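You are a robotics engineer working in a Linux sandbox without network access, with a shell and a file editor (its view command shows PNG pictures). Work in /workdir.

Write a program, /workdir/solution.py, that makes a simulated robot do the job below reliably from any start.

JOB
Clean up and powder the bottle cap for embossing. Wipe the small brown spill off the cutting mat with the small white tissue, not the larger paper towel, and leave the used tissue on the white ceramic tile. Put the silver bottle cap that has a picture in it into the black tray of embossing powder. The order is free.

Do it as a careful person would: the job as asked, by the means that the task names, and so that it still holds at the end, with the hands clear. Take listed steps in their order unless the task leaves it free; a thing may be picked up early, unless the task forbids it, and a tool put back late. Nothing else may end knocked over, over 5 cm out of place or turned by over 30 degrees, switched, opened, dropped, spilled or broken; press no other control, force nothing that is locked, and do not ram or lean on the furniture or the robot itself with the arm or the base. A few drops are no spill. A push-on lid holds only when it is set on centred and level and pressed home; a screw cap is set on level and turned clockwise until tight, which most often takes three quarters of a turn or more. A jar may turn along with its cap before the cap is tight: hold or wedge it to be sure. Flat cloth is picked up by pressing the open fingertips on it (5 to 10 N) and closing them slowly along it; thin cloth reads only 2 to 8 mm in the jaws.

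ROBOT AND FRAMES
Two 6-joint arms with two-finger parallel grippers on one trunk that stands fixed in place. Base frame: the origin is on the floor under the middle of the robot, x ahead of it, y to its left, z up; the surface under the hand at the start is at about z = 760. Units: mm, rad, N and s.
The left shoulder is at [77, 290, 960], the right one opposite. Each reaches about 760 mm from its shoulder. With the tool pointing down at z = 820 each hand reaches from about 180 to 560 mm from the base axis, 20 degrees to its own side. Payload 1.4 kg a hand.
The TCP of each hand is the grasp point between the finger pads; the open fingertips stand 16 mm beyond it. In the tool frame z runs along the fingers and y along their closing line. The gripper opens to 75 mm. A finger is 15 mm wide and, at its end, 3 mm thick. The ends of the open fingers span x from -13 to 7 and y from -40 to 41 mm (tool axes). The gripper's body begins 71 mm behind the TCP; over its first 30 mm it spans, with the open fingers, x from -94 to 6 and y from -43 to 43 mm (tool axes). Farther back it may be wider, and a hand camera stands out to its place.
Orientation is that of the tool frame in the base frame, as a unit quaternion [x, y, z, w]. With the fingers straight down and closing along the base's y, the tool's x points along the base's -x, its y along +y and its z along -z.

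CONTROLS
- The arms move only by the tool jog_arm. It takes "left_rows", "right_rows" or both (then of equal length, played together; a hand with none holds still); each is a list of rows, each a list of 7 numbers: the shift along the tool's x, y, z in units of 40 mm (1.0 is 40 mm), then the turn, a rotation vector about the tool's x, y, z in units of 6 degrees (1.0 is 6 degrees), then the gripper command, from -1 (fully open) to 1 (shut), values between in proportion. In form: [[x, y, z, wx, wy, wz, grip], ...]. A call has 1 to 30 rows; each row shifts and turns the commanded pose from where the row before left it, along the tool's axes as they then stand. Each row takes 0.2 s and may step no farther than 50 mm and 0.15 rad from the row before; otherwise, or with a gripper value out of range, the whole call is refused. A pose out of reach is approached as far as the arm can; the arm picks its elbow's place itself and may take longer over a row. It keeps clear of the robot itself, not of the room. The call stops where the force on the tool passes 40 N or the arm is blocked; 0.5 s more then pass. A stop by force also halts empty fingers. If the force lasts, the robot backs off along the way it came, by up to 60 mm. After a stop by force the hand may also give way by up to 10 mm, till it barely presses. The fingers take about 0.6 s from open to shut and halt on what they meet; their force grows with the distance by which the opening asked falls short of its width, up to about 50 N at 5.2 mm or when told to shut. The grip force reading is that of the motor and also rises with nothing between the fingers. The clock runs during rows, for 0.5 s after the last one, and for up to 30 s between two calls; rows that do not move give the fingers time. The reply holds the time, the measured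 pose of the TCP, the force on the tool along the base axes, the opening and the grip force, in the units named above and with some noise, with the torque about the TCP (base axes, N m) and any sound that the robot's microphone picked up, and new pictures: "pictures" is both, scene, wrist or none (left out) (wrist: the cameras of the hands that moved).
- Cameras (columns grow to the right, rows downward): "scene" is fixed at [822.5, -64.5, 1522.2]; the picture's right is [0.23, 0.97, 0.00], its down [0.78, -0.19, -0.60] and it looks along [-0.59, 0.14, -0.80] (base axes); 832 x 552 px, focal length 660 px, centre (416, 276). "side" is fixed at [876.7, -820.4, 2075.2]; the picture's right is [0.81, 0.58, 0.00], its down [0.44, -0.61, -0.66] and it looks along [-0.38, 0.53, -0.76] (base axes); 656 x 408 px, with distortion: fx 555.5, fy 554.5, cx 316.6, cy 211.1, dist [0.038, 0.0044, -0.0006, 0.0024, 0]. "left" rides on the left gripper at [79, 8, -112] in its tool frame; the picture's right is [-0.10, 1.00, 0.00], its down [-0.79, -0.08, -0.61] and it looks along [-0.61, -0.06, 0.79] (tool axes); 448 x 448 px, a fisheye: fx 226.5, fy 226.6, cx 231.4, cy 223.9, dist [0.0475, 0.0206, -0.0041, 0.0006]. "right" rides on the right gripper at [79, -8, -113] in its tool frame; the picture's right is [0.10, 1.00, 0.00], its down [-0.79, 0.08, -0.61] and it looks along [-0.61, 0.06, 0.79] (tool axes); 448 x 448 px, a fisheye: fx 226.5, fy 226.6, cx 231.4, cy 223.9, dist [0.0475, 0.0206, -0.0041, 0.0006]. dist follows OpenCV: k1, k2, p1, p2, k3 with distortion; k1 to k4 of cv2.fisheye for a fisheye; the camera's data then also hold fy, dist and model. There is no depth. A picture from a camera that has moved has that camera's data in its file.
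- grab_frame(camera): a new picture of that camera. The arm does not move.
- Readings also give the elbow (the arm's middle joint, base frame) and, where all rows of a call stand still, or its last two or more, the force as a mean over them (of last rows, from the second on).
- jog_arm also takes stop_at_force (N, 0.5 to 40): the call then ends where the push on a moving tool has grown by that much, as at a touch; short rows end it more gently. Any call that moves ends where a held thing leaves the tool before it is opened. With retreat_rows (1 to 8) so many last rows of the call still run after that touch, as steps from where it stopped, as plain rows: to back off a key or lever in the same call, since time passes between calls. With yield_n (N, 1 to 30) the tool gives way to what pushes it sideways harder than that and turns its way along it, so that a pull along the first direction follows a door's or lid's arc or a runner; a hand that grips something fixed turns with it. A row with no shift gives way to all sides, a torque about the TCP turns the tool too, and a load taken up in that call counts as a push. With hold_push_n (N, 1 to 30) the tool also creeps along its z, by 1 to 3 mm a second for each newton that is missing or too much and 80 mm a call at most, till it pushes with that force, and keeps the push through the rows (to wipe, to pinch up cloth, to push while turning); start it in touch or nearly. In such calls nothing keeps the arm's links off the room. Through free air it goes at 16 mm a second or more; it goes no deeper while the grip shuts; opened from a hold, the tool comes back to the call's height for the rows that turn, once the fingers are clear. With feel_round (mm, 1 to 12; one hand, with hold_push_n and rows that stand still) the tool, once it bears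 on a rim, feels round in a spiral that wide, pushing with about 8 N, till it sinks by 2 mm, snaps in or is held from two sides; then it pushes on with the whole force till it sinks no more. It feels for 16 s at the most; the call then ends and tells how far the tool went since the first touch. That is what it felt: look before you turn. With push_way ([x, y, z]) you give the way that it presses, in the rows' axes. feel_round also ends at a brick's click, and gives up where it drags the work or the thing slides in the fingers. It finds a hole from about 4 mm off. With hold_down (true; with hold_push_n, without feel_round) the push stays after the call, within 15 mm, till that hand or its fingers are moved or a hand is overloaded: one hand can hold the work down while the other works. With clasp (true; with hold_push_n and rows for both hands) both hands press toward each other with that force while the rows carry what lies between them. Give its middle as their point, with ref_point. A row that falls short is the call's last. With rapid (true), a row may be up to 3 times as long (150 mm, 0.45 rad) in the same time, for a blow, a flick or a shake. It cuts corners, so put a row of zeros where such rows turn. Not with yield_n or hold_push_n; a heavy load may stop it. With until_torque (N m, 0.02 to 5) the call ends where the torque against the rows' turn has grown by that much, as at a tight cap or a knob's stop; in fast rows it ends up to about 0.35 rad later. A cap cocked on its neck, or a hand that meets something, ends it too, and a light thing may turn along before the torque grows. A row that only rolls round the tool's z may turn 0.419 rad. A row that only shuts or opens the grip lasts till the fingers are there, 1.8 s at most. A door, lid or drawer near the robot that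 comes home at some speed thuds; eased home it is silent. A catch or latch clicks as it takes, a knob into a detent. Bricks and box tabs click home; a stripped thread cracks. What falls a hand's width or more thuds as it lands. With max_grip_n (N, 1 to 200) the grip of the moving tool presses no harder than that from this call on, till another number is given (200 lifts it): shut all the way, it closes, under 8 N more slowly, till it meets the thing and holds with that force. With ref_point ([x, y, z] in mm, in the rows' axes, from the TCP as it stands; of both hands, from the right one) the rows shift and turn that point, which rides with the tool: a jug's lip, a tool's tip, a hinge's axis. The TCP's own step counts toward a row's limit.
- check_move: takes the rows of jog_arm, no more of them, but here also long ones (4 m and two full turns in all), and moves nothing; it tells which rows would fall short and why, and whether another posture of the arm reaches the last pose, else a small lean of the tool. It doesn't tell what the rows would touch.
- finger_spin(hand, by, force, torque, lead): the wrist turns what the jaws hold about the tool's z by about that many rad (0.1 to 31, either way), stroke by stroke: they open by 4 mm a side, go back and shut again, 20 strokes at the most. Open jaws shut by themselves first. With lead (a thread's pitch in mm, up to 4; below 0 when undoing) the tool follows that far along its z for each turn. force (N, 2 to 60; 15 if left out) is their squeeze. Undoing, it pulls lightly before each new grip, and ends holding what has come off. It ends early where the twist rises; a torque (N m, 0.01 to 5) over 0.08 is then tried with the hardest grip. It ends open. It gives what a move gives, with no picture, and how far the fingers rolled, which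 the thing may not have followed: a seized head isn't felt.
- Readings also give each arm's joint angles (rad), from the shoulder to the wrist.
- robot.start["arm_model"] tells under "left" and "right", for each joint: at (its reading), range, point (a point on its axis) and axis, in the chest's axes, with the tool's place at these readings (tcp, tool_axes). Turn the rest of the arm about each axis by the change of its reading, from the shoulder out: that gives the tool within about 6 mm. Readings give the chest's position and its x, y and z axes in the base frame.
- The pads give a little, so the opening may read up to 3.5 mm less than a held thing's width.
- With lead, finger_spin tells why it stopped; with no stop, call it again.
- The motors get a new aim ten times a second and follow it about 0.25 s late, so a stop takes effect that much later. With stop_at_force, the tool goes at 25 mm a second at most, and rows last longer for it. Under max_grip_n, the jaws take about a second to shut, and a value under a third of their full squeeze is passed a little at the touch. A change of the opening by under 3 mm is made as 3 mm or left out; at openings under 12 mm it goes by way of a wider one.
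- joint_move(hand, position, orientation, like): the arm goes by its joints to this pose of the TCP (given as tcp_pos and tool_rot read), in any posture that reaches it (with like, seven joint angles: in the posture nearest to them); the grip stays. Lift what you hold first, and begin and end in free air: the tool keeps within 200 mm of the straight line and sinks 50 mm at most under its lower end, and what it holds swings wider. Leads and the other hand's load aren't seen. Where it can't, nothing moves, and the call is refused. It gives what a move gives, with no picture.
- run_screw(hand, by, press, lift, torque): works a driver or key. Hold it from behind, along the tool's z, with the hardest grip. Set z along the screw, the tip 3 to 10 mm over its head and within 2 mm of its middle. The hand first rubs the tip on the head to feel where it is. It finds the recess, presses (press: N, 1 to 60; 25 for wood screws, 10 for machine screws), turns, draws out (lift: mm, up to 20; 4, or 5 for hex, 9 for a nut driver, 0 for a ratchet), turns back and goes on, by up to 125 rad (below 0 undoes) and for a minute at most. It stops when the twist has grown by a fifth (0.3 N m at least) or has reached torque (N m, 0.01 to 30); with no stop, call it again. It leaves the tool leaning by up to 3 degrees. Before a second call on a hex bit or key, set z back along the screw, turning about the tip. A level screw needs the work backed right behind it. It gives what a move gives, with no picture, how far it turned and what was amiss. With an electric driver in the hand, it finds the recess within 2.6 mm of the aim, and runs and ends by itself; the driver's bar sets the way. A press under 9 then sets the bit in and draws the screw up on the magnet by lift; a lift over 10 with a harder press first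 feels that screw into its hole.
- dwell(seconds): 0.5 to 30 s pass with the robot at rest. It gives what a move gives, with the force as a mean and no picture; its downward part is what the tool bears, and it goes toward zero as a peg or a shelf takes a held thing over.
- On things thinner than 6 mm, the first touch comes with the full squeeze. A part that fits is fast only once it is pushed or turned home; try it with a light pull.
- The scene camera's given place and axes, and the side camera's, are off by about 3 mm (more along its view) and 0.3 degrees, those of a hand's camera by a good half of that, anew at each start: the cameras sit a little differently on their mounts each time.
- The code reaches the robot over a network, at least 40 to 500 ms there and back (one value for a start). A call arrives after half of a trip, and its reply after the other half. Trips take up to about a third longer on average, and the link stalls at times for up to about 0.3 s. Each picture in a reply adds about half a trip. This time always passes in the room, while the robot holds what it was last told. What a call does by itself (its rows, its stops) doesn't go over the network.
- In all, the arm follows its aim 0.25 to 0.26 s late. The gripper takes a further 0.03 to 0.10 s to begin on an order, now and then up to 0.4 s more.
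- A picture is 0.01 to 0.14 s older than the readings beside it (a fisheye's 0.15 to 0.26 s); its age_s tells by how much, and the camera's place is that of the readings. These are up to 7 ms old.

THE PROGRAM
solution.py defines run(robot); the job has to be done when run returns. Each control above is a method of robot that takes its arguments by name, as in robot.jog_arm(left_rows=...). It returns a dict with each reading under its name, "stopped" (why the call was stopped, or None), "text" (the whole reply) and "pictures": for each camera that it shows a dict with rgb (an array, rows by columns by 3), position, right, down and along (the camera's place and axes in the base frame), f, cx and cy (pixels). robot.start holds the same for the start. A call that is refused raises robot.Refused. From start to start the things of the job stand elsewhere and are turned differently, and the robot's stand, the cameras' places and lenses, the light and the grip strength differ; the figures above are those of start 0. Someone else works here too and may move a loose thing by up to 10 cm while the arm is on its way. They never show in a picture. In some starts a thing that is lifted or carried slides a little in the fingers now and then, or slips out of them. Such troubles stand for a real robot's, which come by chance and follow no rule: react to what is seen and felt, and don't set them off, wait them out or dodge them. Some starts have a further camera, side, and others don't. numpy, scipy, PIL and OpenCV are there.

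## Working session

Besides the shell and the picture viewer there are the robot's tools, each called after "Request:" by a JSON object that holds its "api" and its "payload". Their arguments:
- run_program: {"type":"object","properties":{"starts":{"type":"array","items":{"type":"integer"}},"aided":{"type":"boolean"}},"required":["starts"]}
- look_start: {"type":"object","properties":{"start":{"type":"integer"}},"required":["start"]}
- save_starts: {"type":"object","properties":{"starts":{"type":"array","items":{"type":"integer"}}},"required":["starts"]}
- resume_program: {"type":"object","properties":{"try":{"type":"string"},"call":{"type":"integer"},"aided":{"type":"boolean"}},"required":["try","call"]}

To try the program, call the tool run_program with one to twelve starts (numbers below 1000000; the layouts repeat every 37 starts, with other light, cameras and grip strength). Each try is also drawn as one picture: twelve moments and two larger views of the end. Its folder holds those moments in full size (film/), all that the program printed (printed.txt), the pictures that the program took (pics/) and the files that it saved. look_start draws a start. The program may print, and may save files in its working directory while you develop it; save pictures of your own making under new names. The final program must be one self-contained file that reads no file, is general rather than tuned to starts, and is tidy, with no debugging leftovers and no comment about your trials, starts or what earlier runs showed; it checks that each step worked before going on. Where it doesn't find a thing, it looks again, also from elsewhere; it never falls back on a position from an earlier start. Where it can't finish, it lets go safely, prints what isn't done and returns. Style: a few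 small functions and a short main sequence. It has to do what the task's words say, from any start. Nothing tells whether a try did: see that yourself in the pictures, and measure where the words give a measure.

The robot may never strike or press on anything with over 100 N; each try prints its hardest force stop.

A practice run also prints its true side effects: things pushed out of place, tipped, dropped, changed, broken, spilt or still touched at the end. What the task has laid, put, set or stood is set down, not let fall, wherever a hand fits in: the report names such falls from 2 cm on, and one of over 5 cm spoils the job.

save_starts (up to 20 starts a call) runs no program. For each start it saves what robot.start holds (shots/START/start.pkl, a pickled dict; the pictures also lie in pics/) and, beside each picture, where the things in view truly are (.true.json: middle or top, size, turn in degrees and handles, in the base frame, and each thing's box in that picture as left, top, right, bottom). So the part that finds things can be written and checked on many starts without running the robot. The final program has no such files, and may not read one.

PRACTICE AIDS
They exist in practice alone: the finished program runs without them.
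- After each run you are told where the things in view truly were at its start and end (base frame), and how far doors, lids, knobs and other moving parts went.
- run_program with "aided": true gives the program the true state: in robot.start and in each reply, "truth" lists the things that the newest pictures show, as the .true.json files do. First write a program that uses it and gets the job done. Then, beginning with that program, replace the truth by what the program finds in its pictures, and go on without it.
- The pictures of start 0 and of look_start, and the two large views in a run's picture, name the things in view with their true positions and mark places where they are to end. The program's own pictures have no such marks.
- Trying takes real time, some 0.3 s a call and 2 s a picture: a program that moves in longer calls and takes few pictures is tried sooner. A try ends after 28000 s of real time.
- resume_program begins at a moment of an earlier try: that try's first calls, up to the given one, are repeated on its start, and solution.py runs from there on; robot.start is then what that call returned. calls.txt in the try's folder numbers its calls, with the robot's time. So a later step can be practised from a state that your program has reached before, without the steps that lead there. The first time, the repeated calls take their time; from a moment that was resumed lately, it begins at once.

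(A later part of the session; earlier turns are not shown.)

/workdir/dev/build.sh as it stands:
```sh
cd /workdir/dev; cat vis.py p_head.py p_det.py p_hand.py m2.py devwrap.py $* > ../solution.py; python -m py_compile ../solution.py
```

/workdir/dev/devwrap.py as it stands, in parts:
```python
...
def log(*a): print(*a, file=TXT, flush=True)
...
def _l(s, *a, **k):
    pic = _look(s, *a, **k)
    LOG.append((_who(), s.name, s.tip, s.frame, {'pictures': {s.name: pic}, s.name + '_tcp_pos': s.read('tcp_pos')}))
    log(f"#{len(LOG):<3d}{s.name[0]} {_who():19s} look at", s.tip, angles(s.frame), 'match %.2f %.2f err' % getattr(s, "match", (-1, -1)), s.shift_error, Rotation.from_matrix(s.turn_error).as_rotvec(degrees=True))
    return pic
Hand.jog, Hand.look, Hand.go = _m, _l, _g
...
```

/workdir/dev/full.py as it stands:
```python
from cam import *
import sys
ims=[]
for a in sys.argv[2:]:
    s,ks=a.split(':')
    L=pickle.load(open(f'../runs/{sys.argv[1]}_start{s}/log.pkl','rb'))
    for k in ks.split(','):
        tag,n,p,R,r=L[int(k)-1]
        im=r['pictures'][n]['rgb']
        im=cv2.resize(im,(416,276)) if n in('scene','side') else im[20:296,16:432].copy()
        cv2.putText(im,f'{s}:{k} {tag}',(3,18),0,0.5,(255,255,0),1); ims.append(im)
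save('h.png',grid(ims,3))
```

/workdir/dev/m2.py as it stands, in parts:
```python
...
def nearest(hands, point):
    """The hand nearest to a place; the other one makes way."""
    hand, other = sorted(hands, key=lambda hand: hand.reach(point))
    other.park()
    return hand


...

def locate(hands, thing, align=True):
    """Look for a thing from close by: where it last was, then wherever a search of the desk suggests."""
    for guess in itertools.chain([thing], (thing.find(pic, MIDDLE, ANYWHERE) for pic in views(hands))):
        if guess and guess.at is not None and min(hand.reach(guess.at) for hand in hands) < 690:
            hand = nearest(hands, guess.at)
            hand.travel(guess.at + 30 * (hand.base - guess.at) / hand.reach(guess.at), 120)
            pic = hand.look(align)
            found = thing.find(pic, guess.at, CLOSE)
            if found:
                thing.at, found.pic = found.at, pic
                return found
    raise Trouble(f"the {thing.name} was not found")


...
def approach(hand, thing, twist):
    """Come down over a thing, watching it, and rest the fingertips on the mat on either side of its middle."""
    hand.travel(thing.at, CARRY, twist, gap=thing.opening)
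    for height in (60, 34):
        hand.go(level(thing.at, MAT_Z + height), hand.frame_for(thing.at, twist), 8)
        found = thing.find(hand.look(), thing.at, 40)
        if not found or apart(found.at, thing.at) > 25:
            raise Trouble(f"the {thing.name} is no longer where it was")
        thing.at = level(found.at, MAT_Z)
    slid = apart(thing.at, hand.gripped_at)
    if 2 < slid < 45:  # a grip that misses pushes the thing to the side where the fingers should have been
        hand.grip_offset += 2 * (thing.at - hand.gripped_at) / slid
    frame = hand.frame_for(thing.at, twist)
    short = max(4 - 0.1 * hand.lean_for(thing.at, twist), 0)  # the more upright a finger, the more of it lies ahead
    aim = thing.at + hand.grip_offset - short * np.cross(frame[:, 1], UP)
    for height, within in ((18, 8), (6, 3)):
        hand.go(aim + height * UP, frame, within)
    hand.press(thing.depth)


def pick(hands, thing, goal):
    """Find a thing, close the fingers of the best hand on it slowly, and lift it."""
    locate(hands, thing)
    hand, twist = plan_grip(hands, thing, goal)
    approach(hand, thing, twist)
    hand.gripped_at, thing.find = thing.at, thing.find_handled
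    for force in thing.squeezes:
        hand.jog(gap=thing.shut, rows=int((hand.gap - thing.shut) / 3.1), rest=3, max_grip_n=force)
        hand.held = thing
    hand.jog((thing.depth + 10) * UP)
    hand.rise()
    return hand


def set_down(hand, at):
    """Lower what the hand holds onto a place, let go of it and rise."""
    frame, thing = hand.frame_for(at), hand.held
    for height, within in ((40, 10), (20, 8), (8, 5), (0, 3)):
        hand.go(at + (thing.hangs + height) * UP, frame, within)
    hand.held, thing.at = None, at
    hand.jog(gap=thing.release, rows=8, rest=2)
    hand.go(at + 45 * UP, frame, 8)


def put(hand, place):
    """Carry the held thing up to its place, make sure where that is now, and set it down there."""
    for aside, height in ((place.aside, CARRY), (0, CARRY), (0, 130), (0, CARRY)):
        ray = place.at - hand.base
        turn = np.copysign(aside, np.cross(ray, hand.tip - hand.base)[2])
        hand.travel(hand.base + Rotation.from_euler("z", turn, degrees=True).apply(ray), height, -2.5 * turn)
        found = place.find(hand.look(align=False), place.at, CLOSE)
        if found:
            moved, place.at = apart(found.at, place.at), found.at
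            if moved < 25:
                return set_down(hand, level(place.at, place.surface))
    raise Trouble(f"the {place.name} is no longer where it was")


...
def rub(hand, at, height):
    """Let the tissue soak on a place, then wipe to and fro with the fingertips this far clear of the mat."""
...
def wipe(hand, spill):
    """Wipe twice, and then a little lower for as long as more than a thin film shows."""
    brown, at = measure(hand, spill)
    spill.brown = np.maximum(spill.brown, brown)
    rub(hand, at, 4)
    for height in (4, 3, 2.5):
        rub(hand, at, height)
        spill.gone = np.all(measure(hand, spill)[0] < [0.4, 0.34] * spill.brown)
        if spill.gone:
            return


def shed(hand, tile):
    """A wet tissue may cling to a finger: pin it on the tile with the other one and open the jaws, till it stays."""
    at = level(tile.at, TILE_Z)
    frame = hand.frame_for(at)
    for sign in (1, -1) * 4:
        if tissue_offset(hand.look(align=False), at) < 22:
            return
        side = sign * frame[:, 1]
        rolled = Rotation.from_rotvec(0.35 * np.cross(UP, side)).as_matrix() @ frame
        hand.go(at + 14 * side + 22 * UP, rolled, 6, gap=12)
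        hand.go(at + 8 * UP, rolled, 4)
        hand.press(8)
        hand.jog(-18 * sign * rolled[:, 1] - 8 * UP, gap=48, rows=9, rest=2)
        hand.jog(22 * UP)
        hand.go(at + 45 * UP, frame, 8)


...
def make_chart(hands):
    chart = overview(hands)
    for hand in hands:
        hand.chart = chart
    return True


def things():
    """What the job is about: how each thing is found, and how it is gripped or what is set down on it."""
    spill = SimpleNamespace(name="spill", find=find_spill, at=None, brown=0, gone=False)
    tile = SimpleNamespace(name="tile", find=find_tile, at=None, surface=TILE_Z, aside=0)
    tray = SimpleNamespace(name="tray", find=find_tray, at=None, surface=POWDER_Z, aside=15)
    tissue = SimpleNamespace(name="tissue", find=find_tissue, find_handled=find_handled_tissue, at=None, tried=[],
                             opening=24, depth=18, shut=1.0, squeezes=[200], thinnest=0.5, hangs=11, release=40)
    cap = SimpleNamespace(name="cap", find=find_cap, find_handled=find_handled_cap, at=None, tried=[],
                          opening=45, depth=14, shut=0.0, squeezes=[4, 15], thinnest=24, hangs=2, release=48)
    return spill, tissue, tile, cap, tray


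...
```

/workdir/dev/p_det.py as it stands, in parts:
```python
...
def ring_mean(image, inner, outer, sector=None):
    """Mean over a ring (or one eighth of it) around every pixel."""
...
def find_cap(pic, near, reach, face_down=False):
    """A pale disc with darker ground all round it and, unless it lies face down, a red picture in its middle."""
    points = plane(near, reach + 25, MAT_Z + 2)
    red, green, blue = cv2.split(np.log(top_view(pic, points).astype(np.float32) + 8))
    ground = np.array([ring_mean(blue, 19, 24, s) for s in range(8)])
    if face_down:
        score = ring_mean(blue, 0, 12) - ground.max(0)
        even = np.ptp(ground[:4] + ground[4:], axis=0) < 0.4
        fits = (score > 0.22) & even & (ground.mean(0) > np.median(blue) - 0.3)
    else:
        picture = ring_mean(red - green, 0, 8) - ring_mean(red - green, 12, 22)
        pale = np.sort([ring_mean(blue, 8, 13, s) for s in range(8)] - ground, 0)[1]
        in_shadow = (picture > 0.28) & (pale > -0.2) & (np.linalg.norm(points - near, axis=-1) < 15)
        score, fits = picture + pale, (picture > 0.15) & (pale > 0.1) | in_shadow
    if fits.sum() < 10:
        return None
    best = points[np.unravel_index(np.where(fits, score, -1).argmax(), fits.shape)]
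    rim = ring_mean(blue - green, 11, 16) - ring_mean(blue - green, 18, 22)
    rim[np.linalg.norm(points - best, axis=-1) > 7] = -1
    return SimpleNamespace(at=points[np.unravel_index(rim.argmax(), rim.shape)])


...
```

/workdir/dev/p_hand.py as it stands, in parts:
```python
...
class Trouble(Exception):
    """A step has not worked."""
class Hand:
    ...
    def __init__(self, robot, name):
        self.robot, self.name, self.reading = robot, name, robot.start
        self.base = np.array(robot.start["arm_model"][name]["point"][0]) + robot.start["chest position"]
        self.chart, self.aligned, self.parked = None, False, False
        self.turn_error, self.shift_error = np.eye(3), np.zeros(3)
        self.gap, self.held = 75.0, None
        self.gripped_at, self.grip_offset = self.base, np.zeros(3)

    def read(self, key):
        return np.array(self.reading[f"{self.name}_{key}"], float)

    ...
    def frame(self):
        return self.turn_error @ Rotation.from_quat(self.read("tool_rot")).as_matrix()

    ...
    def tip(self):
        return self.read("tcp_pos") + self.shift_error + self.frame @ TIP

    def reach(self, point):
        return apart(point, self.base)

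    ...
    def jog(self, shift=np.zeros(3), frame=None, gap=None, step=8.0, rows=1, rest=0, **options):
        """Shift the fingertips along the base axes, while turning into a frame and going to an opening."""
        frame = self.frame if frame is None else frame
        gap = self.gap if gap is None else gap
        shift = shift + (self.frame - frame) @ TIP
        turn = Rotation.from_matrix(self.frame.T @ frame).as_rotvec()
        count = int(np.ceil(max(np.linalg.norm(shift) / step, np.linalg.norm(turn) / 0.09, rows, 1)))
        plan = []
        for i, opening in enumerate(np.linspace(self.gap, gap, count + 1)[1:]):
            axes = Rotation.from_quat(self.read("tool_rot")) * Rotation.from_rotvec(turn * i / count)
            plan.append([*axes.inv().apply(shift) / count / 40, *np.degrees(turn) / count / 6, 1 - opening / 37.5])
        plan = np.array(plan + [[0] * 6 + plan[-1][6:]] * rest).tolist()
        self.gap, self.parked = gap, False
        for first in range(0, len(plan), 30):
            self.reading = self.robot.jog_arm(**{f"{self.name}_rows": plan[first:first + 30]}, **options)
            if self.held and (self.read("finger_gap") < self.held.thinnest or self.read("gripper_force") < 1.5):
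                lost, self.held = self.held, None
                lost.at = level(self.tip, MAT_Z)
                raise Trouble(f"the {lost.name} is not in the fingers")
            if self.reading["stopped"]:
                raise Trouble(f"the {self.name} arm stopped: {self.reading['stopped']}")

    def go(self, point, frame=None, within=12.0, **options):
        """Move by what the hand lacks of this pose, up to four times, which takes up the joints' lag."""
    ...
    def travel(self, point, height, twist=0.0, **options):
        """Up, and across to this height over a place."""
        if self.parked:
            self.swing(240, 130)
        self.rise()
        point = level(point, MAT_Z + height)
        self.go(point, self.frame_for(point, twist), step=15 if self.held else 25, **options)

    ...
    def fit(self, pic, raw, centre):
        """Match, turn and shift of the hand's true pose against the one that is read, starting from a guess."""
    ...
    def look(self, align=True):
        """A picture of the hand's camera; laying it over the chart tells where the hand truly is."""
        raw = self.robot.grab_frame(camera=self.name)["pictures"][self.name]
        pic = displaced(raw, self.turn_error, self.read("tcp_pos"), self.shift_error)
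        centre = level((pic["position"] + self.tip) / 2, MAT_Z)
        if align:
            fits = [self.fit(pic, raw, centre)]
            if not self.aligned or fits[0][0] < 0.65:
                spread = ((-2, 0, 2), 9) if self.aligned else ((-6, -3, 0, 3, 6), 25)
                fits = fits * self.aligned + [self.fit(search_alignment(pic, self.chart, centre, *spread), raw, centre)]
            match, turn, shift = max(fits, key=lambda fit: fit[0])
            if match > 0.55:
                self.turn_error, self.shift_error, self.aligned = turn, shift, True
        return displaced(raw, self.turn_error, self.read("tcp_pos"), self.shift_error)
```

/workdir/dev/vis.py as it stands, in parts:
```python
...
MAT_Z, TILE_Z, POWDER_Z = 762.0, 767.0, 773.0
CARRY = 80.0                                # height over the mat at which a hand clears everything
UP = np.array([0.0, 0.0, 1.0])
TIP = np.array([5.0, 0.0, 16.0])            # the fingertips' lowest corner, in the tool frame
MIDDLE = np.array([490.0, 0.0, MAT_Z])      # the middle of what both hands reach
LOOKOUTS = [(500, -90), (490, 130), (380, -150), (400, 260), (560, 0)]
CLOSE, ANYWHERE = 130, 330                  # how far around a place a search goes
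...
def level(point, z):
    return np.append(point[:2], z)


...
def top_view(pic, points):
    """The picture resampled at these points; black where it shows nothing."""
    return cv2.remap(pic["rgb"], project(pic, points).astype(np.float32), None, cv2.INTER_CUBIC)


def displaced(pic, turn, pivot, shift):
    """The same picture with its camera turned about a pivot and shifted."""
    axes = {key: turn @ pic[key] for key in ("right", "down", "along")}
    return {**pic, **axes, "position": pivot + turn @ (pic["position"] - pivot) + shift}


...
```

View /workdir/dev/h.png

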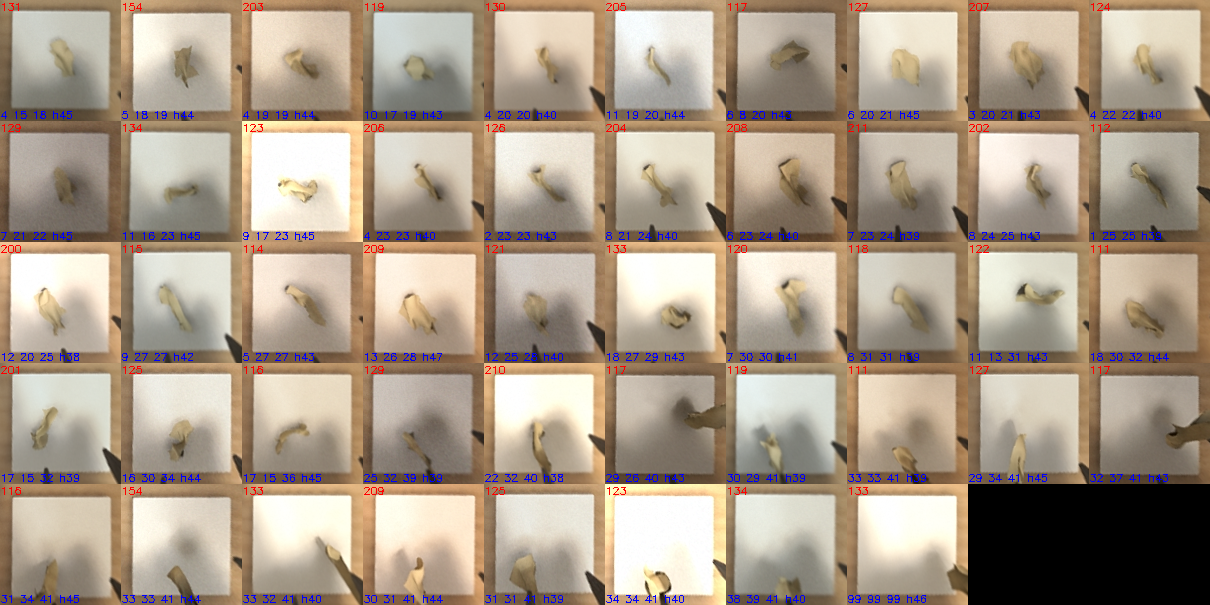

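```bash
cd /workdir/dev; mkdir -p old/v069; cp vis.py p_det.py p_hand.py m2.py devwrap.py old/v069/; cat p_head.py; python - <<'E'
def sub(f,a,b):
    s=open(f).read(); assert s.count(a)==1,(f,a,s.count(a)); open(f,'w').write(s.replace(a,b))
sub('vis.py','TIP = np.array([5.0, 0.0, 16.0])            # the fingertips\' lowest corner, in the tool frame\n','TIP = np.array([6.0, 0.0, 16.0])            # between the fingertips\' lowest corners, in the tool frame\nOPEN = 75.0\n')
s=open('vis.py').read()+'''

def wedge_fits(pic):
    """How well a dark wedge fits around each wide open fingertip, in quarter millimetres; pic is in the tool frame."""
    z, y = np.mgrid[-6:30:0.25, 24:54:0.25]
    wedge = np.float32((33.2 + 0.31 * z < y) & (y < 43 - 0.19 * z) & (z < 15))[40:-40, 28:-28]
    greys = [top_view(pic, np.stack([np.full(y.shape, 7), side * y, z], -1)).mean(-1) for side in (-1, 1)]
    return np.array([cv2.matchTemplate(-np.log(np.float32(grey + 8)), wedge, cv2.TM_CCOEFF_NORMED) for grey in greys])


def sighted_tip(fits, eye):
    """TIP as the camera sees it: between the best fits, at the distance that their spacing tells."""
    (z0, y0), (z1, y1) = (np.array(np.unravel_index(fit.argmax(), fit.shape)) / 4 - [10, 7] for fit in fits)
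    tip = eye + ([7, (y1 - y0) / 2, 15 + (z0 + z1) / 2] - eye) * 78 / (78 + y0 + y1)
    return tip if fits.max((1, 2)).min() > 0.75 and np.linalg.norm(tip - TIP) < 12 else TIP
'''
open('vis.py','w').write(s)
sub('p_det.py','''        picture = ring_mean(red - green, 0, 8) - ring_mean(red - green, 12, 22)
''','''        picture = ring_mean(red - green, 0, 8) - np.max([ring_mean(red - green, 13, 20, s) for s in range(8)], 0)
''')
sub('p_det.py','(picture > 0.28)','(picture > 0.25)')
sub('p_det.py','(picture > 0.15)','(picture > 0.13)')
sub('p_hand.py','''        self.gap, self.held = 75.0, None
        self.gripped_at, self.grip_offset = self.base, np.zeros(3)
''','''        self.gap, self.held = OPEN, None
        self.gripped_at, self.grip_offset = self.base, np.zeros(3)
        self.camera = displaced(robot.start["pictures"][name], self.frame.T, self.read("tcp_pos"), -self.read("tcp_pos"))
        self.wedges, self.tip_in_tool = wedge_fits(self.camera), TIP
''')
sub('p_hand.py','self.shift_error + self.frame @ TIP','self.shift_error + self.frame @ self.tip_in_tool')
sub('p_hand.py','(self.frame - frame) @ TIP','(self.frame - frame) @ self.tip_in_tool')
sub('p_hand.py','''            if self.held and (self.read("finger_gap") < self.held.thinnest or self.read("gripper_force") < 1.5):
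                lost, self.held = self.held, None
                lost.at = level(self.tip, MAT_Z)
                raise Trouble(f"the {lost.name} is not in the fingers")
            if self.reading["stopped"]:
                raise Trouble(f"the {self.name} arm stopped: {self.reading['stopped']}")
''','''            stopped = self.reading["stopped"]
            if self.held:
                self.check_grip()
            if stopped:
                raise Trouble(f"the {self.name} arm stopped: {stopped}")

    def check_grip(self):
        """A thing that slides may be caught again: it is lost only if the jaws stay empty."""
        for _ in range(2):
            if self.read("finger_gap") > self.held.thinnest and self.read("gripper_force") > 1.5:
                return
            self.reading = self.robot.dwell(seconds=2)
        lost, self.held = self.held, None
        lost.at = level(self.tip, MAT_Z)
        raise Trouble(f"the {lost.name} is not in the fingers")
''')
sub('p_hand.py','''["pictures"][self.name]
        pic = displaced(''','''["pictures"][self.name]
        if self.gap == OPEN:
            self.wedges = np.maximum(self.wedges, wedge_fits({**self.camera, "rgb": raw["rgb"]}))
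            self.tip_in_tool = sighted_tip(self.wedges, self.camera["position"])
        pic = displaced(''')
sub('m2.py','''def locate(hands''','''def look_at(hand, point, align=True):
    """A picture of a place from above and a little before it."""
    hand.travel(point + 30 * (hand.base - point) / hand.reach(point), 120)
    return hand.look(align)


def locate(hands''')
sub('m2.py','''            hand = nearest(hands, guess.at)
            hand.travel(guess.at + 30 * (hand.base - guess.at) / hand.reach(guess.at), 120)
            pic = hand.look(align)
''','''            pic = look_at(nearest(hands, guess.at), guess.at, align)
''')
sub('m2.py','max(4 - 0.1 * hand','max(3 - 0.1 * hand')
sub('m2.py','''        hand.held = thing
    hand.jog((thing''','''    if not thing.widths[0] < hand.read("finger_gap") < thing.widths[1]:
        hand.jog(gap=max(thing.opening, hand.read("finger_gap") + 6), rest=3)
        raise Trouble(f"the fingers have missed the {thing.name}")
    hand.held = thing
    hand.jog((thing''')
sub('m2.py','''    for aside, height in ((place.aside, CARRY), (0, CARRY), (0, 130), (0, CARRY)):
        ray = place.at - hand.base
        turn = np.copysign(aside, np.cross(ray, hand.tip - hand.base)[2])
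        hand.travel(hand.base + Rotation.from_euler("z", turn, degrees=True).apply(ray), height, -2.5 * turn)
        found = place.find(hand.look(align=False), place.at, CLOSE)
''','''    ray = place.at - hand.base
    turn = np.copysign(place.aside, np.cross(ray, hand.tip - hand.base)[2])
    hand.travel(hand.base + Rotation.from_euler("z", turn, degrees=True).apply(ray), CARRY, -2.5 * turn)
    for again in range(4):
        found = place.find(look_at(hand, place.at, False) if again else hand.look(False), place.at, CLOSE)
''')
sub('m2.py','''    hand.go(at + 45 * UP, frame, 8)


def put''','''    hand.go(at + 45 * UP, frame, 5)


def put''')
sub('m2.py','''        hand.go(at + 45 * UP, frame, 8)
''','''        hand.go(at + 45 * UP, frame, 5)
''')
sub('m2.py','at) < 22:','at) < 20:')
sub('m2.py','''    rub(hand, at, 4)
    for height in (4, 3, 2.5):''','''    rub(hand, at, 3.5)
    for height in (3.5, 2.5, 2):''')
sub('m2.py','''        hand.chart = chart
''','''        hand.chart = chart
        hand.look(align=False)
''')
sub('m2.py','''opening=24, depth=18, shut=1.0, squeezes=[200], thinnest=0.5, hangs=11, release=40)''','''opening=24, depth=18, shut=1.0, squeezes=[200], widths=(0.5, 12), thinnest=0.5,
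                             hangs=10.5, release=40)''')
sub('m2.py','''opening=45, depth=14, shut=0.0, squeezes=[4, 15], thinnest=24, hangs=2, release=48)''','''opening=45, depth=14, shut=0.0, squeezes=[4, 15, 5], widths=(24, 36), thinnest=2,
                          hangs=1.5, release=48)''')
sub('devwrap.py',"""{'pictures': {s.name: pic}, s.name + '_tcp_pos'""","""{'pictures': {s.name: pic}, 'tip': s.tip_in_tool, s.name + '_tcp_pos'""")
sub('devwrap.py',"""Rotation.from_matrix(s.turn_error).as_rotvec(degrees=True))
""","""Rotation.from_matrix(s.turn_error).as_rotvec(degrees=True), *(['tip', s.tip_in_tool, '%.2f %.2f' % tuple(s.wedges.max((1, 2)))] if s.gap == OPEN else []))
""")
E
sh build.sh
```

```text
(no output)
```

Request:
{"api": "run_program", "payload": {"starts": [201,203,204,205,209,211]}}

```text
start 201: the program ran to its end; ended at 360 s after 168 calls; force stops 0; side effects: none; picture: runs/070_start201/film.png
truly, at the start (base frame, mm): small tissue middle [615.0, -139.0, 763.0], its own corners [[579.0, -129.0, 762.0], [596.0, -171.0, 762.0], [651.0, -149.0, 762.0], [635.0, -107.0, 762.0]], 100% lying open; ceramic tile top [350.0, -200.0, 767.0], turned -93.0 degrees; picture bottle cap middle [620.0, -13.0, 764.0], turned -37.0 degrees; powder tray middle [543.0, 204.0, 783.0], turned 41.0 degrees; ceramic tile middle [350.0, -200.0, 763.0], turned -90.0 degrees; circle punch middle [633.0, -293.0, 787.0], turned 78.0 degrees; punch lever middle [638.0, -322.0, 797.0], turned to -0.0 degrees (shut 0.0, open 14.0)
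truly, at the end (base frame, mm): small tissue middle [349.0, -204.0, 769.0], its own corners [[332.0, -196.0, 767.0], [345.0, -222.0, 768.0], [365.0, -203.0, 767.0], [360.0, -187.0, 767.0]], 42% lying open; ceramic tile top [350.0, -200.0, 767.0], turned -93.0 degrees; picture bottle cap middle [534.0, 199.0, 774.0], turned -16.0 degrees; powder tray middle [543.0, 204.0, 783.0], turned 41.0 degrees
truly, parts that move: punch lever turns from 0 (shut) to 14 (open) degrees: -0 at the start, -0 to -0 on the way, -0 at the end; tweezers leaf turns from 0 (shut) to 5 (open) degrees: -0 at the start, -0 to -0 on the way, -0 at the end; lighter safety switch slides from 0 (shut) to 5 (open) mm: 0 at the start, 0 to 0 on the way, 0 at the end; lighter trigger slides from 0 (shut) to 8 (open) mm: -0 at the start, -0 to -0 on the way, -0 at the end

start 203: the program ran to its end; ended at 290 s after 129 calls; force stops 0; side effects: none; picture: runs/070_start203/film.png
truly, at the start (base frame, mm): small tissue middle [565.0, -39.0, 763.0], its own corners [[529.0, -29.0, 762.0], [546.0, -71.0, 762.0], [601.0, -49.0, 762.0], [585.0, -7.0, 762.0]], 100% lying open; ceramic tile top [300.0, -100.0, 767.0], turned -93.0 degrees; picture bottle cap middle [570.0, 95.0, 764.0], turned -66.0 degrees; powder tray middle [515.0, 244.0, 783.0], turned -99.0 degrees; ceramic tile middle [300.0, -100.0, 763.0], turned -90.0 degrees; circle punch middle [583.0, -193.0, 787.0], turned 78.0 degrees; punch lever middle [588.0, -222.0, 797.0], turned to -0.0 degrees (shut 0.0, open 14.0); ink pad lid middle [662.0, 2.0, 775.0], turned 59.0 degrees; embossing ink pad middle [662.0, 2.0, 768.0], turned 59.0 degrees
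truly, at the end (base frame, mm): small tissue middle [296.0, -95.0, 769.0], its own corners [[280.0, -92.0, 767.0], [287.0, -106.0, 767.0], [319.0, -92.0, 767.0], [299.0, -80.0, 767.0]], 28% lying open; ceramic tile top [300.0, -100.0, 767.0], turned -93.0 degrees; picture bottle cap middle [504.0, 235.0, 774.0], turned -56.0 degrees; powder tray middle [515.0, 244.0, 783.0], turned -99.0 degrees; tea light middle [460.0, -620.0, 772.0], turned -90.0 degrees
truly, parts that move: punch lever turns from 0 (shut) to 14 (open) degrees: -0 at the start, -0 to -0 on the way, -0 at the end; tweezers leaf turns from 0 (shut) to 5 (open) degrees: -0 at the start, -0 to -0 on the way, -0 at the end; heat tool switch slides from 0 (shut) to 12 (open) mm: 0 at the start, 0 to 0 on the way, 0 at the end; lighter safety switch slides from 0 (shut) to 5 (open) mm: 0 at the start, 0 to 0 on the way, 0 at the end; lighter trigger slides from 0 (shut) to 8 (open) mm: -0 at the start, -0 to -0 on the way, -0 at the end

start 204: the program ran to its end; ended at 259 s after 130 calls; force stops 0; side effects: none; picture: runs/070_start204/film.png
truly, at the start (base frame, mm): small tissue middle [565.0, -139.0, 763.0], its own corners [[529.0, -129.0, 762.0], [546.0, -171.0, 762.0], [601.0, -149.0, 762.0], [585.0, -107.0, 762.0]], 100% lying open; ceramic tile top [300.0, -200.0, 767.0], turned -93.0 degrees; picture bottle cap middle [537.0, -95.0, 764.0], turned 27.0 degrees; powder tray middle [471.0, 67.0, 783.0], turned 96.0 degrees; ceramic tile middle [300.0, -200.0, 763.0], turned -90.0 degrees; circle punch middle [583.0, -293.0, 787.0], turned 78.0 degrees; punch lever middle [588.0, -322.0, 797.0], turned to -0.0 degrees (shut 0.0, open 14.0)
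truly, at the end (base frame, mm): small tissue middle [303.0, -203.0, 769.0], its own corners [[287.0, -204.0, 767.0], [290.0, -222.0, 767.0], [324.0, -188.0, 767.0], [307.0, -190.0, 767.0]], 30% lying open; ceramic tile top [300.0, -200.0, 767.0], turned -93.0 degrees; picture bottle cap middle [477.0, 65.0, 774.0], turned 45.0 degrees; powder tray middle [471.0, 67.0, 783.0], turned 96.0 degrees
truly, parts that move: punch lever turns from 0 (shut) to 14 (open) degrees: -0 at the start, -0 to -0 on the way, -0 at the end; tweezers leaf turns from 0 (shut) to 5 (open) degrees: -0 at the start, -0 to -0 on the way, -0 at the end; heat tool switch slides from 0 (shut) to 12 (open) mm: 0 at the start, 0 to 0 on the way, 0 at the end; lighter safety switch slides from 0 (shut) to 5 (open) mm: 0 at the start, 0 to 0 on the way, 0 at the end; lighter trigger slides from 0 (shut) to 8 (open) mm: -0 at the start, -0 to -0 on the way, -0 at the end

start 205: the program ran to its end; ended at 267 s after 155 calls; force stops 0; side effects: none; picture: runs/070_start205/film.png
truly, at the start (base frame, mm): small tissue middle [615.0, -89.0, 763.0], its own corners [[579.0, -79.0, 762.0], [596.0, -121.0, 762.0], [651.0, -99.0, 762.0], [635.0, -57.0, 762.0]], 100% lying open; ceramic tile top [350.0, -150.0, 767.0], turned -93.0 degrees; picture bottle cap middle [588.0, 39.0, 764.0], turned 96.0 degrees; powder tray middle [529.0, 246.0, 783.0], turned 50.0 degrees; ceramic tile middle [350.0, -150.0, 763.0], turned -90.0 degrees; punch lever middle [638.0, -272.0, 797.0], turned to -0.0 degrees (shut 0.0, open 14.0); circle punch middle [633.0, -243.0, 787.0], turned 78.0 degrees; tweezers middle [528.0, -458.0, 764.0], turned 0.0 degrees
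truly, at the end (base frame, mm): small tissue middle [359.0, -144.0, 770.0], its own corners [[358.0, -154.0, 770.0], [366.0, -152.0, 767.0], [354.0, -134.0, 767.0], [354.0, -143.0, 767.0]], 14% lying open; ceramic tile top [350.0, -150.0, 767.0], turned -93.0 degrees; picture bottle cap middle [519.0, 252.0, 774.0], turned 118.0 degrees; powder tray middle [529.0, 246.0, 783.0], turned 50.0 degrees
truly, parts that move: punch lever turns from 0 (shut) to 14 (open) degrees: -0 at the start, -0 to -0 on the way, -0 at the end; tweezers leaf turns from 0 (shut) to 5 (open) degrees: -0 at the start, -0 to -0 on the way, -0 at the end; heat tool switch slides from 0 (shut) to 12 (open) mm: 0 at the start, 0 to 0 on the way, 0 at the end; lighter safety switch slides from 0 (shut) to 5 (open) mm: 0 at the start, 0 to 0 on the way, 0 at the end; lighter trigger slides from 0 (shut) to 8 (open) mm: -0 at the start, -0 to -0 on the way, -0 at the end

start 209: the program ran to its end; ended at 374 s after 232 calls; force stops 0; side effects: none; picture: runs/070_start209/film.png
truly, at the start (base frame, mm): small tissue middle [565.0, -89.0, 763.0], its own corners [[529.0, -79.0, 762.0], [546.0, -121.0, 762.0], [601.0, -99.0, 762.0], [585.0, -57.0, 762.0]], 100% lying open; ceramic tile top [300.0, -150.0, 767.0], turned -93.0 degrees; picture bottle cap middle [465.0, 45.0, 764.0], turned -114.0 degrees; powder tray middle [482.0, 238.0, 783.0], turned 96.0 degrees; ceramic tile middle [300.0, -150.0, 763.0], turned -90.0 degrees; circle punch middle [583.0, -243.0, 787.0], turned 78.0 degrees; punch lever middle [588.0, -272.0, 797.0], turned to -0.0 degrees (shut 0.0, open 14.0); ink pad lid middle [662.0, -48.0, 775.0], turned 59.0 degrees; blank bottle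 cap middle [637.0, -272.0, 776.0], turned -90.0 degrees; teaspoon middle [502.0, 420.0, 768.0], turned 0.0 degrees; embossing ink pad middle [662.0, -48.0, 768.0], turned 59.0 degrees; tweezers middle [478.0, -458.0, 764.0], turned 0.0 degrees; tweezers leaf middle [480.0, -464.0, 764.0], turned to -0.0 degrees (shut 0.0, open 5.0)
truly, at the end (base frame, mm): small tissue middle [279.0, -124.0, 771.0], its own corners [[262.0, -139.0, 771.0], [271.0, -127.0, 769.0], [297.0, -117.0, 767.0], [274.0, -121.0, 775.0]], 20% lying open; ceramic tile top [301.0, -149.0, 767.0], turned -93.0 degrees; picture bottle cap middle [478.0, 230.0, 774.0], turned -81.0 degrees; powder tray middle [482.0, 238.0, 783.0], turned 96.0 degrees
truly, parts that move: punch lever turns from 0 (shut) to 14 (open) degrees: -0 at the start, -0 to -0 on the way, -0 at the end; tweezers leaf turns from 0 (shut) to 5 (open) degrees: -0 at the start, -0 to -0 on the way, -0 at the end; heat tool switch slides from 0 (shut) to 12 (open) mm: 0 at the start, 0 to 0 on the way, 0 at the end; lighter safety switch slides from 0 (shut) to 5 (open) mm: 0 at the start, 0 to 0 on the way, 0 at the end; lighter trigger slides from 0 (shut) to 8 (open) mm: -0 at the start, -0 to -0 on the way, -0 at the end
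Trying again: the cap is no longer where it was

start 211: the program ran to its end; ended at 1053 s after 416 calls; force stops 0; side effects: cap was dropped, not set down; picture bottle cap was let fall 6 cm into its place; picture: runs/070_start211/film.png
truly, at the start (base frame, mm): small tissue middle [615.0, -139.0, 763.0], its own corners [[579.0, -129.0, 762.0], [596.0, -171.0, 762.0], [651.0, -149.0, 762.0], [635.0, -107.0, 762.0]], 100% lying open; ceramic tile top [350.0, -200.0, 767.0], turned -93.0 degrees; picture bottle cap middle [604.0, -70.0, 764.0], turned 116.0 degrees; powder tray middle [552.0, 197.0, 783.0], turned 96.0 degrees; ceramic tile middle [350.0, -200.0, 763.0], turned -90.0 degrees; circle punch middle [633.0, -293.0, 787.0], turned 78.0 degrees; punch lever middle [638.0, -322.0, 797.0], turned to -0.0 degrees (shut 0.0, open 14.0)
truly, at the end (base frame, mm): small tissue middle [350.0, -197.0, 769.0], its own corners [[341.0, -195.0, 767.0], [339.0, -200.0, 767.0], [375.0, -195.0, 767.0], [354.0, -186.0, 767.0]], 29% lying open; ceramic tile top [350.0, -200.0, 767.0], turned -93.0 degrees; picture bottle cap middle [520.0, 149.0, 774.0], turned -130.0 degrees; powder tray middle [552.0, 197.0, 783.0], turned 96.0 degrees
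truly, parts that move: punch lever turns from 0 (shut) to 14 (open) degrees: -0 at the start, -0 to -0 on the way, -0 at the end; tweezers leaf turns from 0 (shut) to 5 (open) degrees: -0 at the start, -0 to -0 on the way, -0 at the end; lighter safety switch slides from 0 (shut) to 5 (open) mm: 0 at the start, 0 to 0 on the way, 0 at the end; lighter trigger slides from 0 (shut) to 8 (open) mm: -0 at the start, -0 to -0 on the way, -0 at the end
Trying again: the cap is not in the fingers
Trying again: the cap was not found
Trying again: the cap was not found
Trying again: the cap was not found
Trying again: the cap was not found
Trying again: the cap was not found
Trying again: the cap was not found
Trying again: the cap was not found
Trying again: the cap was not found
Not done: the cap is not in the tray.
```

```bash
cd /workdir/runs; grep -h "make_char\|^target\|^RES\|^cream" 070_start*/log.txt | sed 's/look at.* tip/tip/' | cut -c1-100 | awk '/make_char/ && $2=="l"{print ""} {printf "%s | ", $0}' | sed 's/offset \[0. 0. 0.\]//g; s/  */ /g'; echo; echo;  grep -v "swing" 070_start211/log.txt | sed -n '/^target cap/,$p' | cut -c1-190 | grep -v "approach" | head -50
```

```text
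#2 l persist/make_char tip [ 7. -1.8 15.5] 0.94 0.93 | #3 r persist/make_char tip [ 7.7 -0.7 13.5] 0.91 0.95 | cream inf | target tissue [ 615.3 -143.5 762. ] lead 0.7 lean 30 | RES 13 671 1.30 | RES 16 168 0.31 | cream 4 | cream 5 | target cap [622. -17. 762.] lead 2.2 lean 42 | target cap [493. 1. 762.] lead 2.9 lean 21 | 
#2 l persist/make_char tip [ 7.7 1.2 16.2] 0.94 0.94 | #3 r persist/make_char tip [ 3.9 1. 17.8] 0.93 0.95 | cream inf | target tissue [564.1 -44. 762. ] lead 1.4 lean 27 | RES 13 651 1.31 | RES 16 121 0.38 | cream 6 | cream 7 | target cap [569. 89. 762.] lead 1.7 lean 23 | 
#2 l persist/make_char tip [ 2.9 -0.5 18.6] 0.94 0.94 | #3 r persist/make_char tip [ 9.5 -2.5 15.8] 0.93 0.95 | cream inf | target tissue [ 559.2 -145.8 762. ] lead 1.7 lean 22 | RES 13 661 1.31 | RES 16 156 0.33 | cream 7 | cream 6 | target cap [ 535. -101. 762.] lead 3.5 lean 21 | 
#2 l persist/make_char tip [ 9. 1.1 12.9] 0.95 0.95 | #3 r persist/make_char tip [ 5.8 -2. 13.4] 0.94 0.94 | cream inf | target tissue [616.5 -92.7 762. ] lead 0.4 lean 34 | RES 13 641 1.31 | RES 16 203 0.34 | cream 29 | cream inf | cream 16 | cream 14 | target cap [591. 35. 762.] lead -0.1 lean 33 | 
#2 l persist/make_char tip [ 5.4 -1.3 15.3] 0.94 0.91 | #3 r persist/make_char tip [ 4.6 -1.8 15.7] 0.94 0.94 | cream inf | target tissue [561.8 -97.5 762. ] lead 1.4 lean 21 | RES 13 683 1.30 | RES 16 146 0.40 | cream 32 | cream inf | cream 33 | cream 34 | cream 34 | cream 35 | cream 34 | cream 35 | cream 34 | target cap [484. 98. 762.] lead 2.1 lean 21 | 
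#2 l persist/make_char tip [ 7.9 -1.4 14.8] 0.94 0.94 | #3 r persist/make_char tip [ 4.1 1.6 18.1] 0.92 0.95 | cream inf | target tissue [ 611.6 -139.7 762. ] lead -0.1 lean 29 | RES 13 688 1.33 | RES 16 139 0.26 | cream 8 | cream 7 | target cap [601. -68. 762.] lead -1.8 lean 32 | target cap [487. -3. 762.] lead 2.5 lean 21 | 

target cap [601. -68. 762.] lead -1.8 lean 32 offset [0. 0. 0.]
    r powder_ca/pick      t=226 at [602.8 -67.7 764. ] [23.3 32.8 -0. ] off - F [-3.7 -1.1  5.2] gap 31.8 3.3 
    r powder_ca/pick      t=228 at [602.8 -67.4 764. ] [23.3 32.8 -0. ] off - F [-2.4 -1.7  4.6] gap 31.5 13.8 
    r powder_ca/pick      t=230 at [602.9 -67.7 764. ] [23.3 32.8  0.1] off - F [-3.6 -1.1  4.7] gap 31.8 7.3 
    r powder_ca/pick      t=231 at [595.9 -70.8 765.2] [23.3 30.7  0. ] off - F [-2.6 -1.3 -1.5] gap 31.8 7.3 
    r pick/rise           t=233 at [591.5 -73.1 832.2] [23.3 28.9  0. ] off [-4.4 -2.3 -9.8] F [ 0.7  0.1 -1.8] gap 31.8 7.0 
    r powder_ca/travel    t=236 at [492.6   1.4 844.9] [34.6 20.8  0.2] off [2.6 1.4 2.9] F [6.2 4.4 0.6] gap 31.8 7.9 
#28 r persist/powder_ca   look at [496.3  -1.7 844.5] [34.5 21.1 -0.4] match 0.90 0.00 err [ -1.6 -10.4  -3.9] [-2.3  1.4 -0.8]
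    r powder_ca/set_down  t=239 at [491.5   1.3 818.5] [34.9 21.1 -0. ] off [ 1.5  1.3 15. ] F [2.1 1.  0.3] gap 31.8 6.7 
    r powder_ca/set_down  t=240 at [490.1  -0.3 805.6] [34.9 19.9 -0.1] off [ 0.1 -0.3  2.1] F [-1.  -1.3  0.8] gap 31.8 6.6 
    r powder_ca/set_down  t=241 at [490.9   1.8 786.5] [34.9 20.1 -0.1] off [0.9 1.8 3. ] F [2.5 0.7 2.3] gap 31.8 7.1 
    r powder_ca/set_down  t=242 at [490.6  -0.  771.8] [34.8 20.2 -0.1] off [ 0.6 -0.   0.3] F [4.  3.2 0. ] gap 31.8 7.1 
    r powder_ca/set_down  t=244 at [488.7  -0.8 761.7] [34.8 19.8 -0.1] off [-1.3 -0.8 -1.8] F [-5.4 -3.5  0.8] gap 31.5 6.5 
    r powder_ca/set_down  t=247 at [489.5  -1.2 761.8] [34.9 19.8  0.1] off - F [-0.7 -0.7  1.5] gap 48.6 0.1 
    r powder_ca/set_down  t=249 at [484.7  -3.7 789.9] [34.9 18.2 -0.1] off [ -5.3  -3.7 -17.1] F [-0.7 -1.  -4.5] gap 48.6 0.1 
    r powder_ca/set_down  t=250 at [489.8  -0.5 804.3] [34.8 20.  -0. ] off [-0.2 -0.5 -2.7] F [ 5.7  3.5 -1.6] gap 48.6 0.0 
    r park/rise           t=252 at [489.   -1.6 839.2] [34.9 19.9 -0.1] off [-0.7 -1.  -2.8] F [-1.6 -2.3 -2.6] gap 48.6 0.1 
    l look_at/travel      t=266 at [521.3 202.9 885.9] [-12.   20.8   0.7] off [5.4 4.2 3.9] F [-10.    1.6  -1.2] gap 74.9 0.0 
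#29 l locate/look_at      look at [521.3 202.9 885.9] [-12.   20.8   0.7] match -1.00 -1.00 err [0. 0. 0.] [0. 0. 0.] tip [ 7.9 -1.4 14.8] 0.94 0.94
tray [-0.3 -0.3  0. ]
found tray [544.9 191.9 786. ]
red False
    l look_at/travel      t=283 at [465.7  20.7 884.5] [-34.9  20.5   0.8] off [0.3 3.6 2.5] F [-8.9  6.  -2.3] gap 74.9 0.0 
#31 l locate/look_at      look at [467.8  27.5 882.8] [-35.3  19.2   1.6] match 0.76 0.00 err [ 2.3  6.4 -1.7] [ 1.4  0.6 -0.4] tip [ 7.9 -1.4 14.8] 0.94 0.94
found cap [487.  -3. 764.]
PLAN left 0 [487.  -3. 764.]
target cap [487.  -3. 762.] lead 2.5 lean 21 offset [0. 0. 0.]
    l powder_ca/pick      t=317 at [485.7  -2.  761.3] [-35.3  21.5  -0.1] off - F [ 0.3 -0.5  6.6] gap 31.5 6.2 
    l powder_ca/pick      t=319 at [485.7  -2.3 761.3] [-35.3  21.6  -0. ] off - F [ 3.1 -1.2  6.5] gap 31.1 14.1 
    l powder_ca/pick      t=320 at [485.8  -2.3 761.3] [-35.3  21.6  -0.1] off - F [ 2.  -2.1  7. ] gap 31.5 7.3 
    l powder_ca/pick      t=322 at [480.8   1.7 762.9] [-35.2  20.   -0.2] off - F [-7.8  5.6  0. ] gap 31.5 7.4 
    l pick/rise           t=324 at [478.6   4.3 831.4] [-35.2  18.2  -0.1] off [ -2.1   2.5 -10.6] F [-6.2  3.8 -2.1] gap 31.5 7.3 
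    l put/travel          t=327 at [501.6  66.  844.4] [ 9.5 20.3 -0.3] off [ 1.2 -4.1  2.4] F [ 2.8 -1.8 -1.5] gap 31.5 7.0 
#35 l powder_ca/put       look at [501.6  66.  844.4] [ 9.5 20.3 -0.3] match 0.72 0.00 err [ 0.2  6.1 -2.4] [ 1.6 -0.1 -0.3]
tray [ 1.9 -1.   0. ]
    l put/set_down        t=336 at [521.2 128.  832. ] [-0.5 20.  -0.2] off [-25.6 -62.9  17.5] F [-1.2 -0.9 -0.7] gap 0.7 0.1 
TROUBLE Trying again: the cap is not in the fingers
    l look_at/travel      t=337 at [520.3 195.7 877.3] [-12.2  20.    0.5] off [ 2.8 -1.8 -4.7] F [-0.7  0.6 -2.2] gap 0.7 0.1 
#36 l locate/look_at      look at [520.3 195.7 877.3] [-12.2  20.    0.5] match 0.72 0.00 err [ 0.2  6.1 -2.4] [ 1.6 -0.1 -0.3]
tray [-2.1 11.9  0. ]
found tray [544.7 202.8 786. ]
red False
    l look_at/travel      t=352 at [496.2 142.4 884.5] [-20.3  20.9   0.7] off [3.  3.9 2.5] F [-9.7  2.8 -1.7] gap 0.7 0.0 
#38 l locate/look_at      look at [497.1 142.5 884.9] [-20.4  20.8  -0. ] match 0.84 0.00 err [ 1.2  6.5 -2.1] [ 0.9  0.3 -0.5]
    r views/travel        t=371 at [502.4 -94.8 895.3] [25.3 20.5 -0.5] off [ 2.4 -4.8  3.3] F [-8.1 -3.2 -2.4] gap 48.6 0.2 
#41 r locate/views        look at [498.9 -92.1 898.2] [25.2 20.5 -0.3] match 0.90 0.00 err [-5.1 -7.7 -1. ] [-2.   1.5 -0.9]
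    l views/travel        t=387 at [493.2 133.3 893.2] [-21.4  20.6   0.8] off [3.2 3.3 1.2] F [-0.9  0.7  0.6] gap 0.7 0.0 
#42 l locate/views        look at [493.6 135.3 893. ] [-21.5  20.5   0.1] match 0.85 0.00 err [ 1.7  8.7 -2.4] [ 0.3  0.6 -0.5]
    r views/travel        t=402 at [ 379.  -151.4  893.7] [25.  20.3 -0.7] off [-1.  -1.4  1.7] F [-5.8 -3.4 -1.9] gap 48.6 0.1 
#43 r locate/views        look at [ 379.  -151.4  893.7] [25.  20.3 -0.7] match 0.00 0.00 err [-5.1 -7.7 -1. ] [-2.   1.5 -0.9]
```

```bash
cd /workdir/dev; grep -n "shed\|cream" ../runs/070_start209/log.txt | cut -c1-150 | head -30;  grep "^#.*shed" ../runs/070_start205/log.txt | cut -c1-60; python full.py 070 209:18,19,20 205:18,19,20 211:35,36,38
```

```text
11:cream inf
82:#19 r clean_up/shed       look at [ 299.1 -155.2  810.1] [31.3 19.9  0.1] match 0.84 0.00 err [  0.8 -14.1  -3.5] [-2.5  2.3 -4.3]
83:cream 32
84:    r clean_up/shed       t=147 at [ 293.3 -143.6  793.4] [ 31.1  20.2 -19.7] off [ 0.6 -0.4  4.4] F [-2.1 -4.8  1.9] gap 12.2 0.0 
85:    r clean_up/shed       t=148 at [ 301.5 -151.2  777.2] [ 30.5  20.9 -20.1] off [1.6 4.  2.2] F [-1.9  0.8  4. ] gap 12.2 0.2 
86:    r clean_up/shed       t=148 at [ 301.6 -153.6  775. ] [ 31.   20.3 -20.4] off [1.7 1.6 0. ] F [-2.8 -1.4  3. ] gap 12.2 0.0 
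87:    r shed/press          t=150 at [ 300.3 -154.6  773.4] [ 31.3  19.7 -20.5] off - F [-1.5 -1.2  2. ] gap 12.2 0.1  !right hand out of reach, appr
88:    r shed/press          t=151 at [ 300.3 -154.6  773.4] [ 31.3  19.7 -20.5] off - F [-1.9 -0.8  0.7] gap 12.2 0.1 
89:    r clean_up/shed       t=154 at [ 312.9 -166.5  777.1] [ 31.4  20.4 -21.5] off - F [-1.6  1.9  5.9] gap 47.2 0.0 
90:    r clean_up/shed       t=155 at [ 306.5 -173.5  786.5] [ 31.8  18.4 -20.9] off - F [ 0.1  0.6 -2.2] gap 47.6 0.1 
91:    r clean_up/shed       t=156 at [ 298.4 -154.   813.5] [31.1 20.2  0.2] off [-1.5  1.2  1.5] F [ 3.3  2.  -3.6] gap 47.6 0.0 
92:#20 r clean_up/shed       look at [ 298.4 -154.   813.5] [31.1 20.2  0.2] match 0.84 0.00 err [  0.8 -14.1  -3.5] [-2.5  2.3 -4.3]
93:cream inf
94:    r clean_up/shed       t=158 at [ 308.2 -164.8  793.8] [31.2 20.8 20. ] off [1.  2.4 4.8] F [-4.5  0.7  0.8] gap 11.5 0.1 
95:    r clean_up/shed       t=159 at [ 302.1 -155.5  775.9] [31.2 20.3 20.3] off [ 2.2 -0.3  0.9] F [ 0.5 -0.7  1.6] gap 11.5 0.1 
96:    r shed/press          t=160 at [ 303.  -156.9  770.8] [31.1 20.5 20.6] off - F [-0.1  0.   4.9] gap 11.5 0.2 
97:    r shed/press          t=162 at [ 303.  -157.   770.4] [31.2 20.9 21.1] off - F [-0.2  0.   9.1] gap 11.5 0.2 
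98:    r shed/press          t=163 at [ 302.8 -156.8  769.7] [31.2 21.4 21.6] off - F [-1.8 -1.3 12.4] gap 11.5 0.1 
99:    r clean_up/shed       t=166 at [ 293.8 -141.8  776.7] [30.8 21.4 24.2] off - F [-1.3 -7.3 23.6] gap 47.6 0.1 
100:    r clean_up/shed       t=167 at [ 293.4 -141.1  779. ] [31.4 21.2 22.2] off - F [ 4.5  1.5 -0.4] gap 47.9 0.1 
101:    r clean_up/shed       t=168 at [ 292.7 -163.4  803.9] [31.3 18.1 -1.7] off [-7.2 -8.2 -8.1] F [ 0.5 -1.4 -3.2] gap 48.3 0.1 
102:    r clean_up/shed       t=169 at [ 295.9 -158.4  808.8] [31.4 19.6 -0.4] off [-4.  -3.2 -3.2] F [ 1.9  1.6 -1.2] gap 48.3 0.0 
103:    r clean_up/shed       t=170 at [ 300.5 -155.8  812. ] [31.1 20.3 -0.1] off [ 0.6 -0.6  0. ] F [-2.8 -0.6 -0.7] gap 48.3 0.0 
104:#21 r clean_up/shed       look at [ 300.5 -155.8  812. ] [31.1 20.3 -0.1] match 0.84 0.00 err [  0.8 -14.1  -3.5] [-2.5  2.3 -4.3]
105:cream 33
106:    r clean_up/shed       t=171 at [ 293.3 -142.8  792.8] [ 30.9  20.6 -19.5] off [0.6 0.4 3.8] F [-0.4 -2.9  1.4] gap 12.2 0.1 
107:    r clean_up/shed       t=173 at [ 303.9 -150.4  778.4] [ 30.7  20.8 -20. ] off [4.  4.8 3.4] F [-0.4 -0.8  3.1] gap 12.2 0.0 
108:    r clean_up/shed       t=173 at [ 301.4 -153.7  776.2] [ 30.8  20.3 -20.1] off [1.5 1.5 1.2] F [-3.5 -2.9  1.1] gap 12.2 0.1 
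109:    r shed/press          t=174 at [ 300.2 -153.6  774. ] [ 31.   19.9 -20.1] off - F [ 0.4 -0.6  2.4] gap 12.2 0.0  !right hand out of reach, app
110:    r shed/press          t=175 at [ 300.2 -153.6  774. ] [ 31.   19.9 -20.1] off - F [-1.  -1.1  1.9] gap 12.2 0.1  !right hand out of reach, app
#18 r clean_up/shed       look at [ 350.4 -155.9  810.1] [26
#19 r clean_up/shed       look at [ 350.7 -155.   811.8] [26
#20 r clean_up/shed       look at [ 351.3 -155.8  812.4] [26
```

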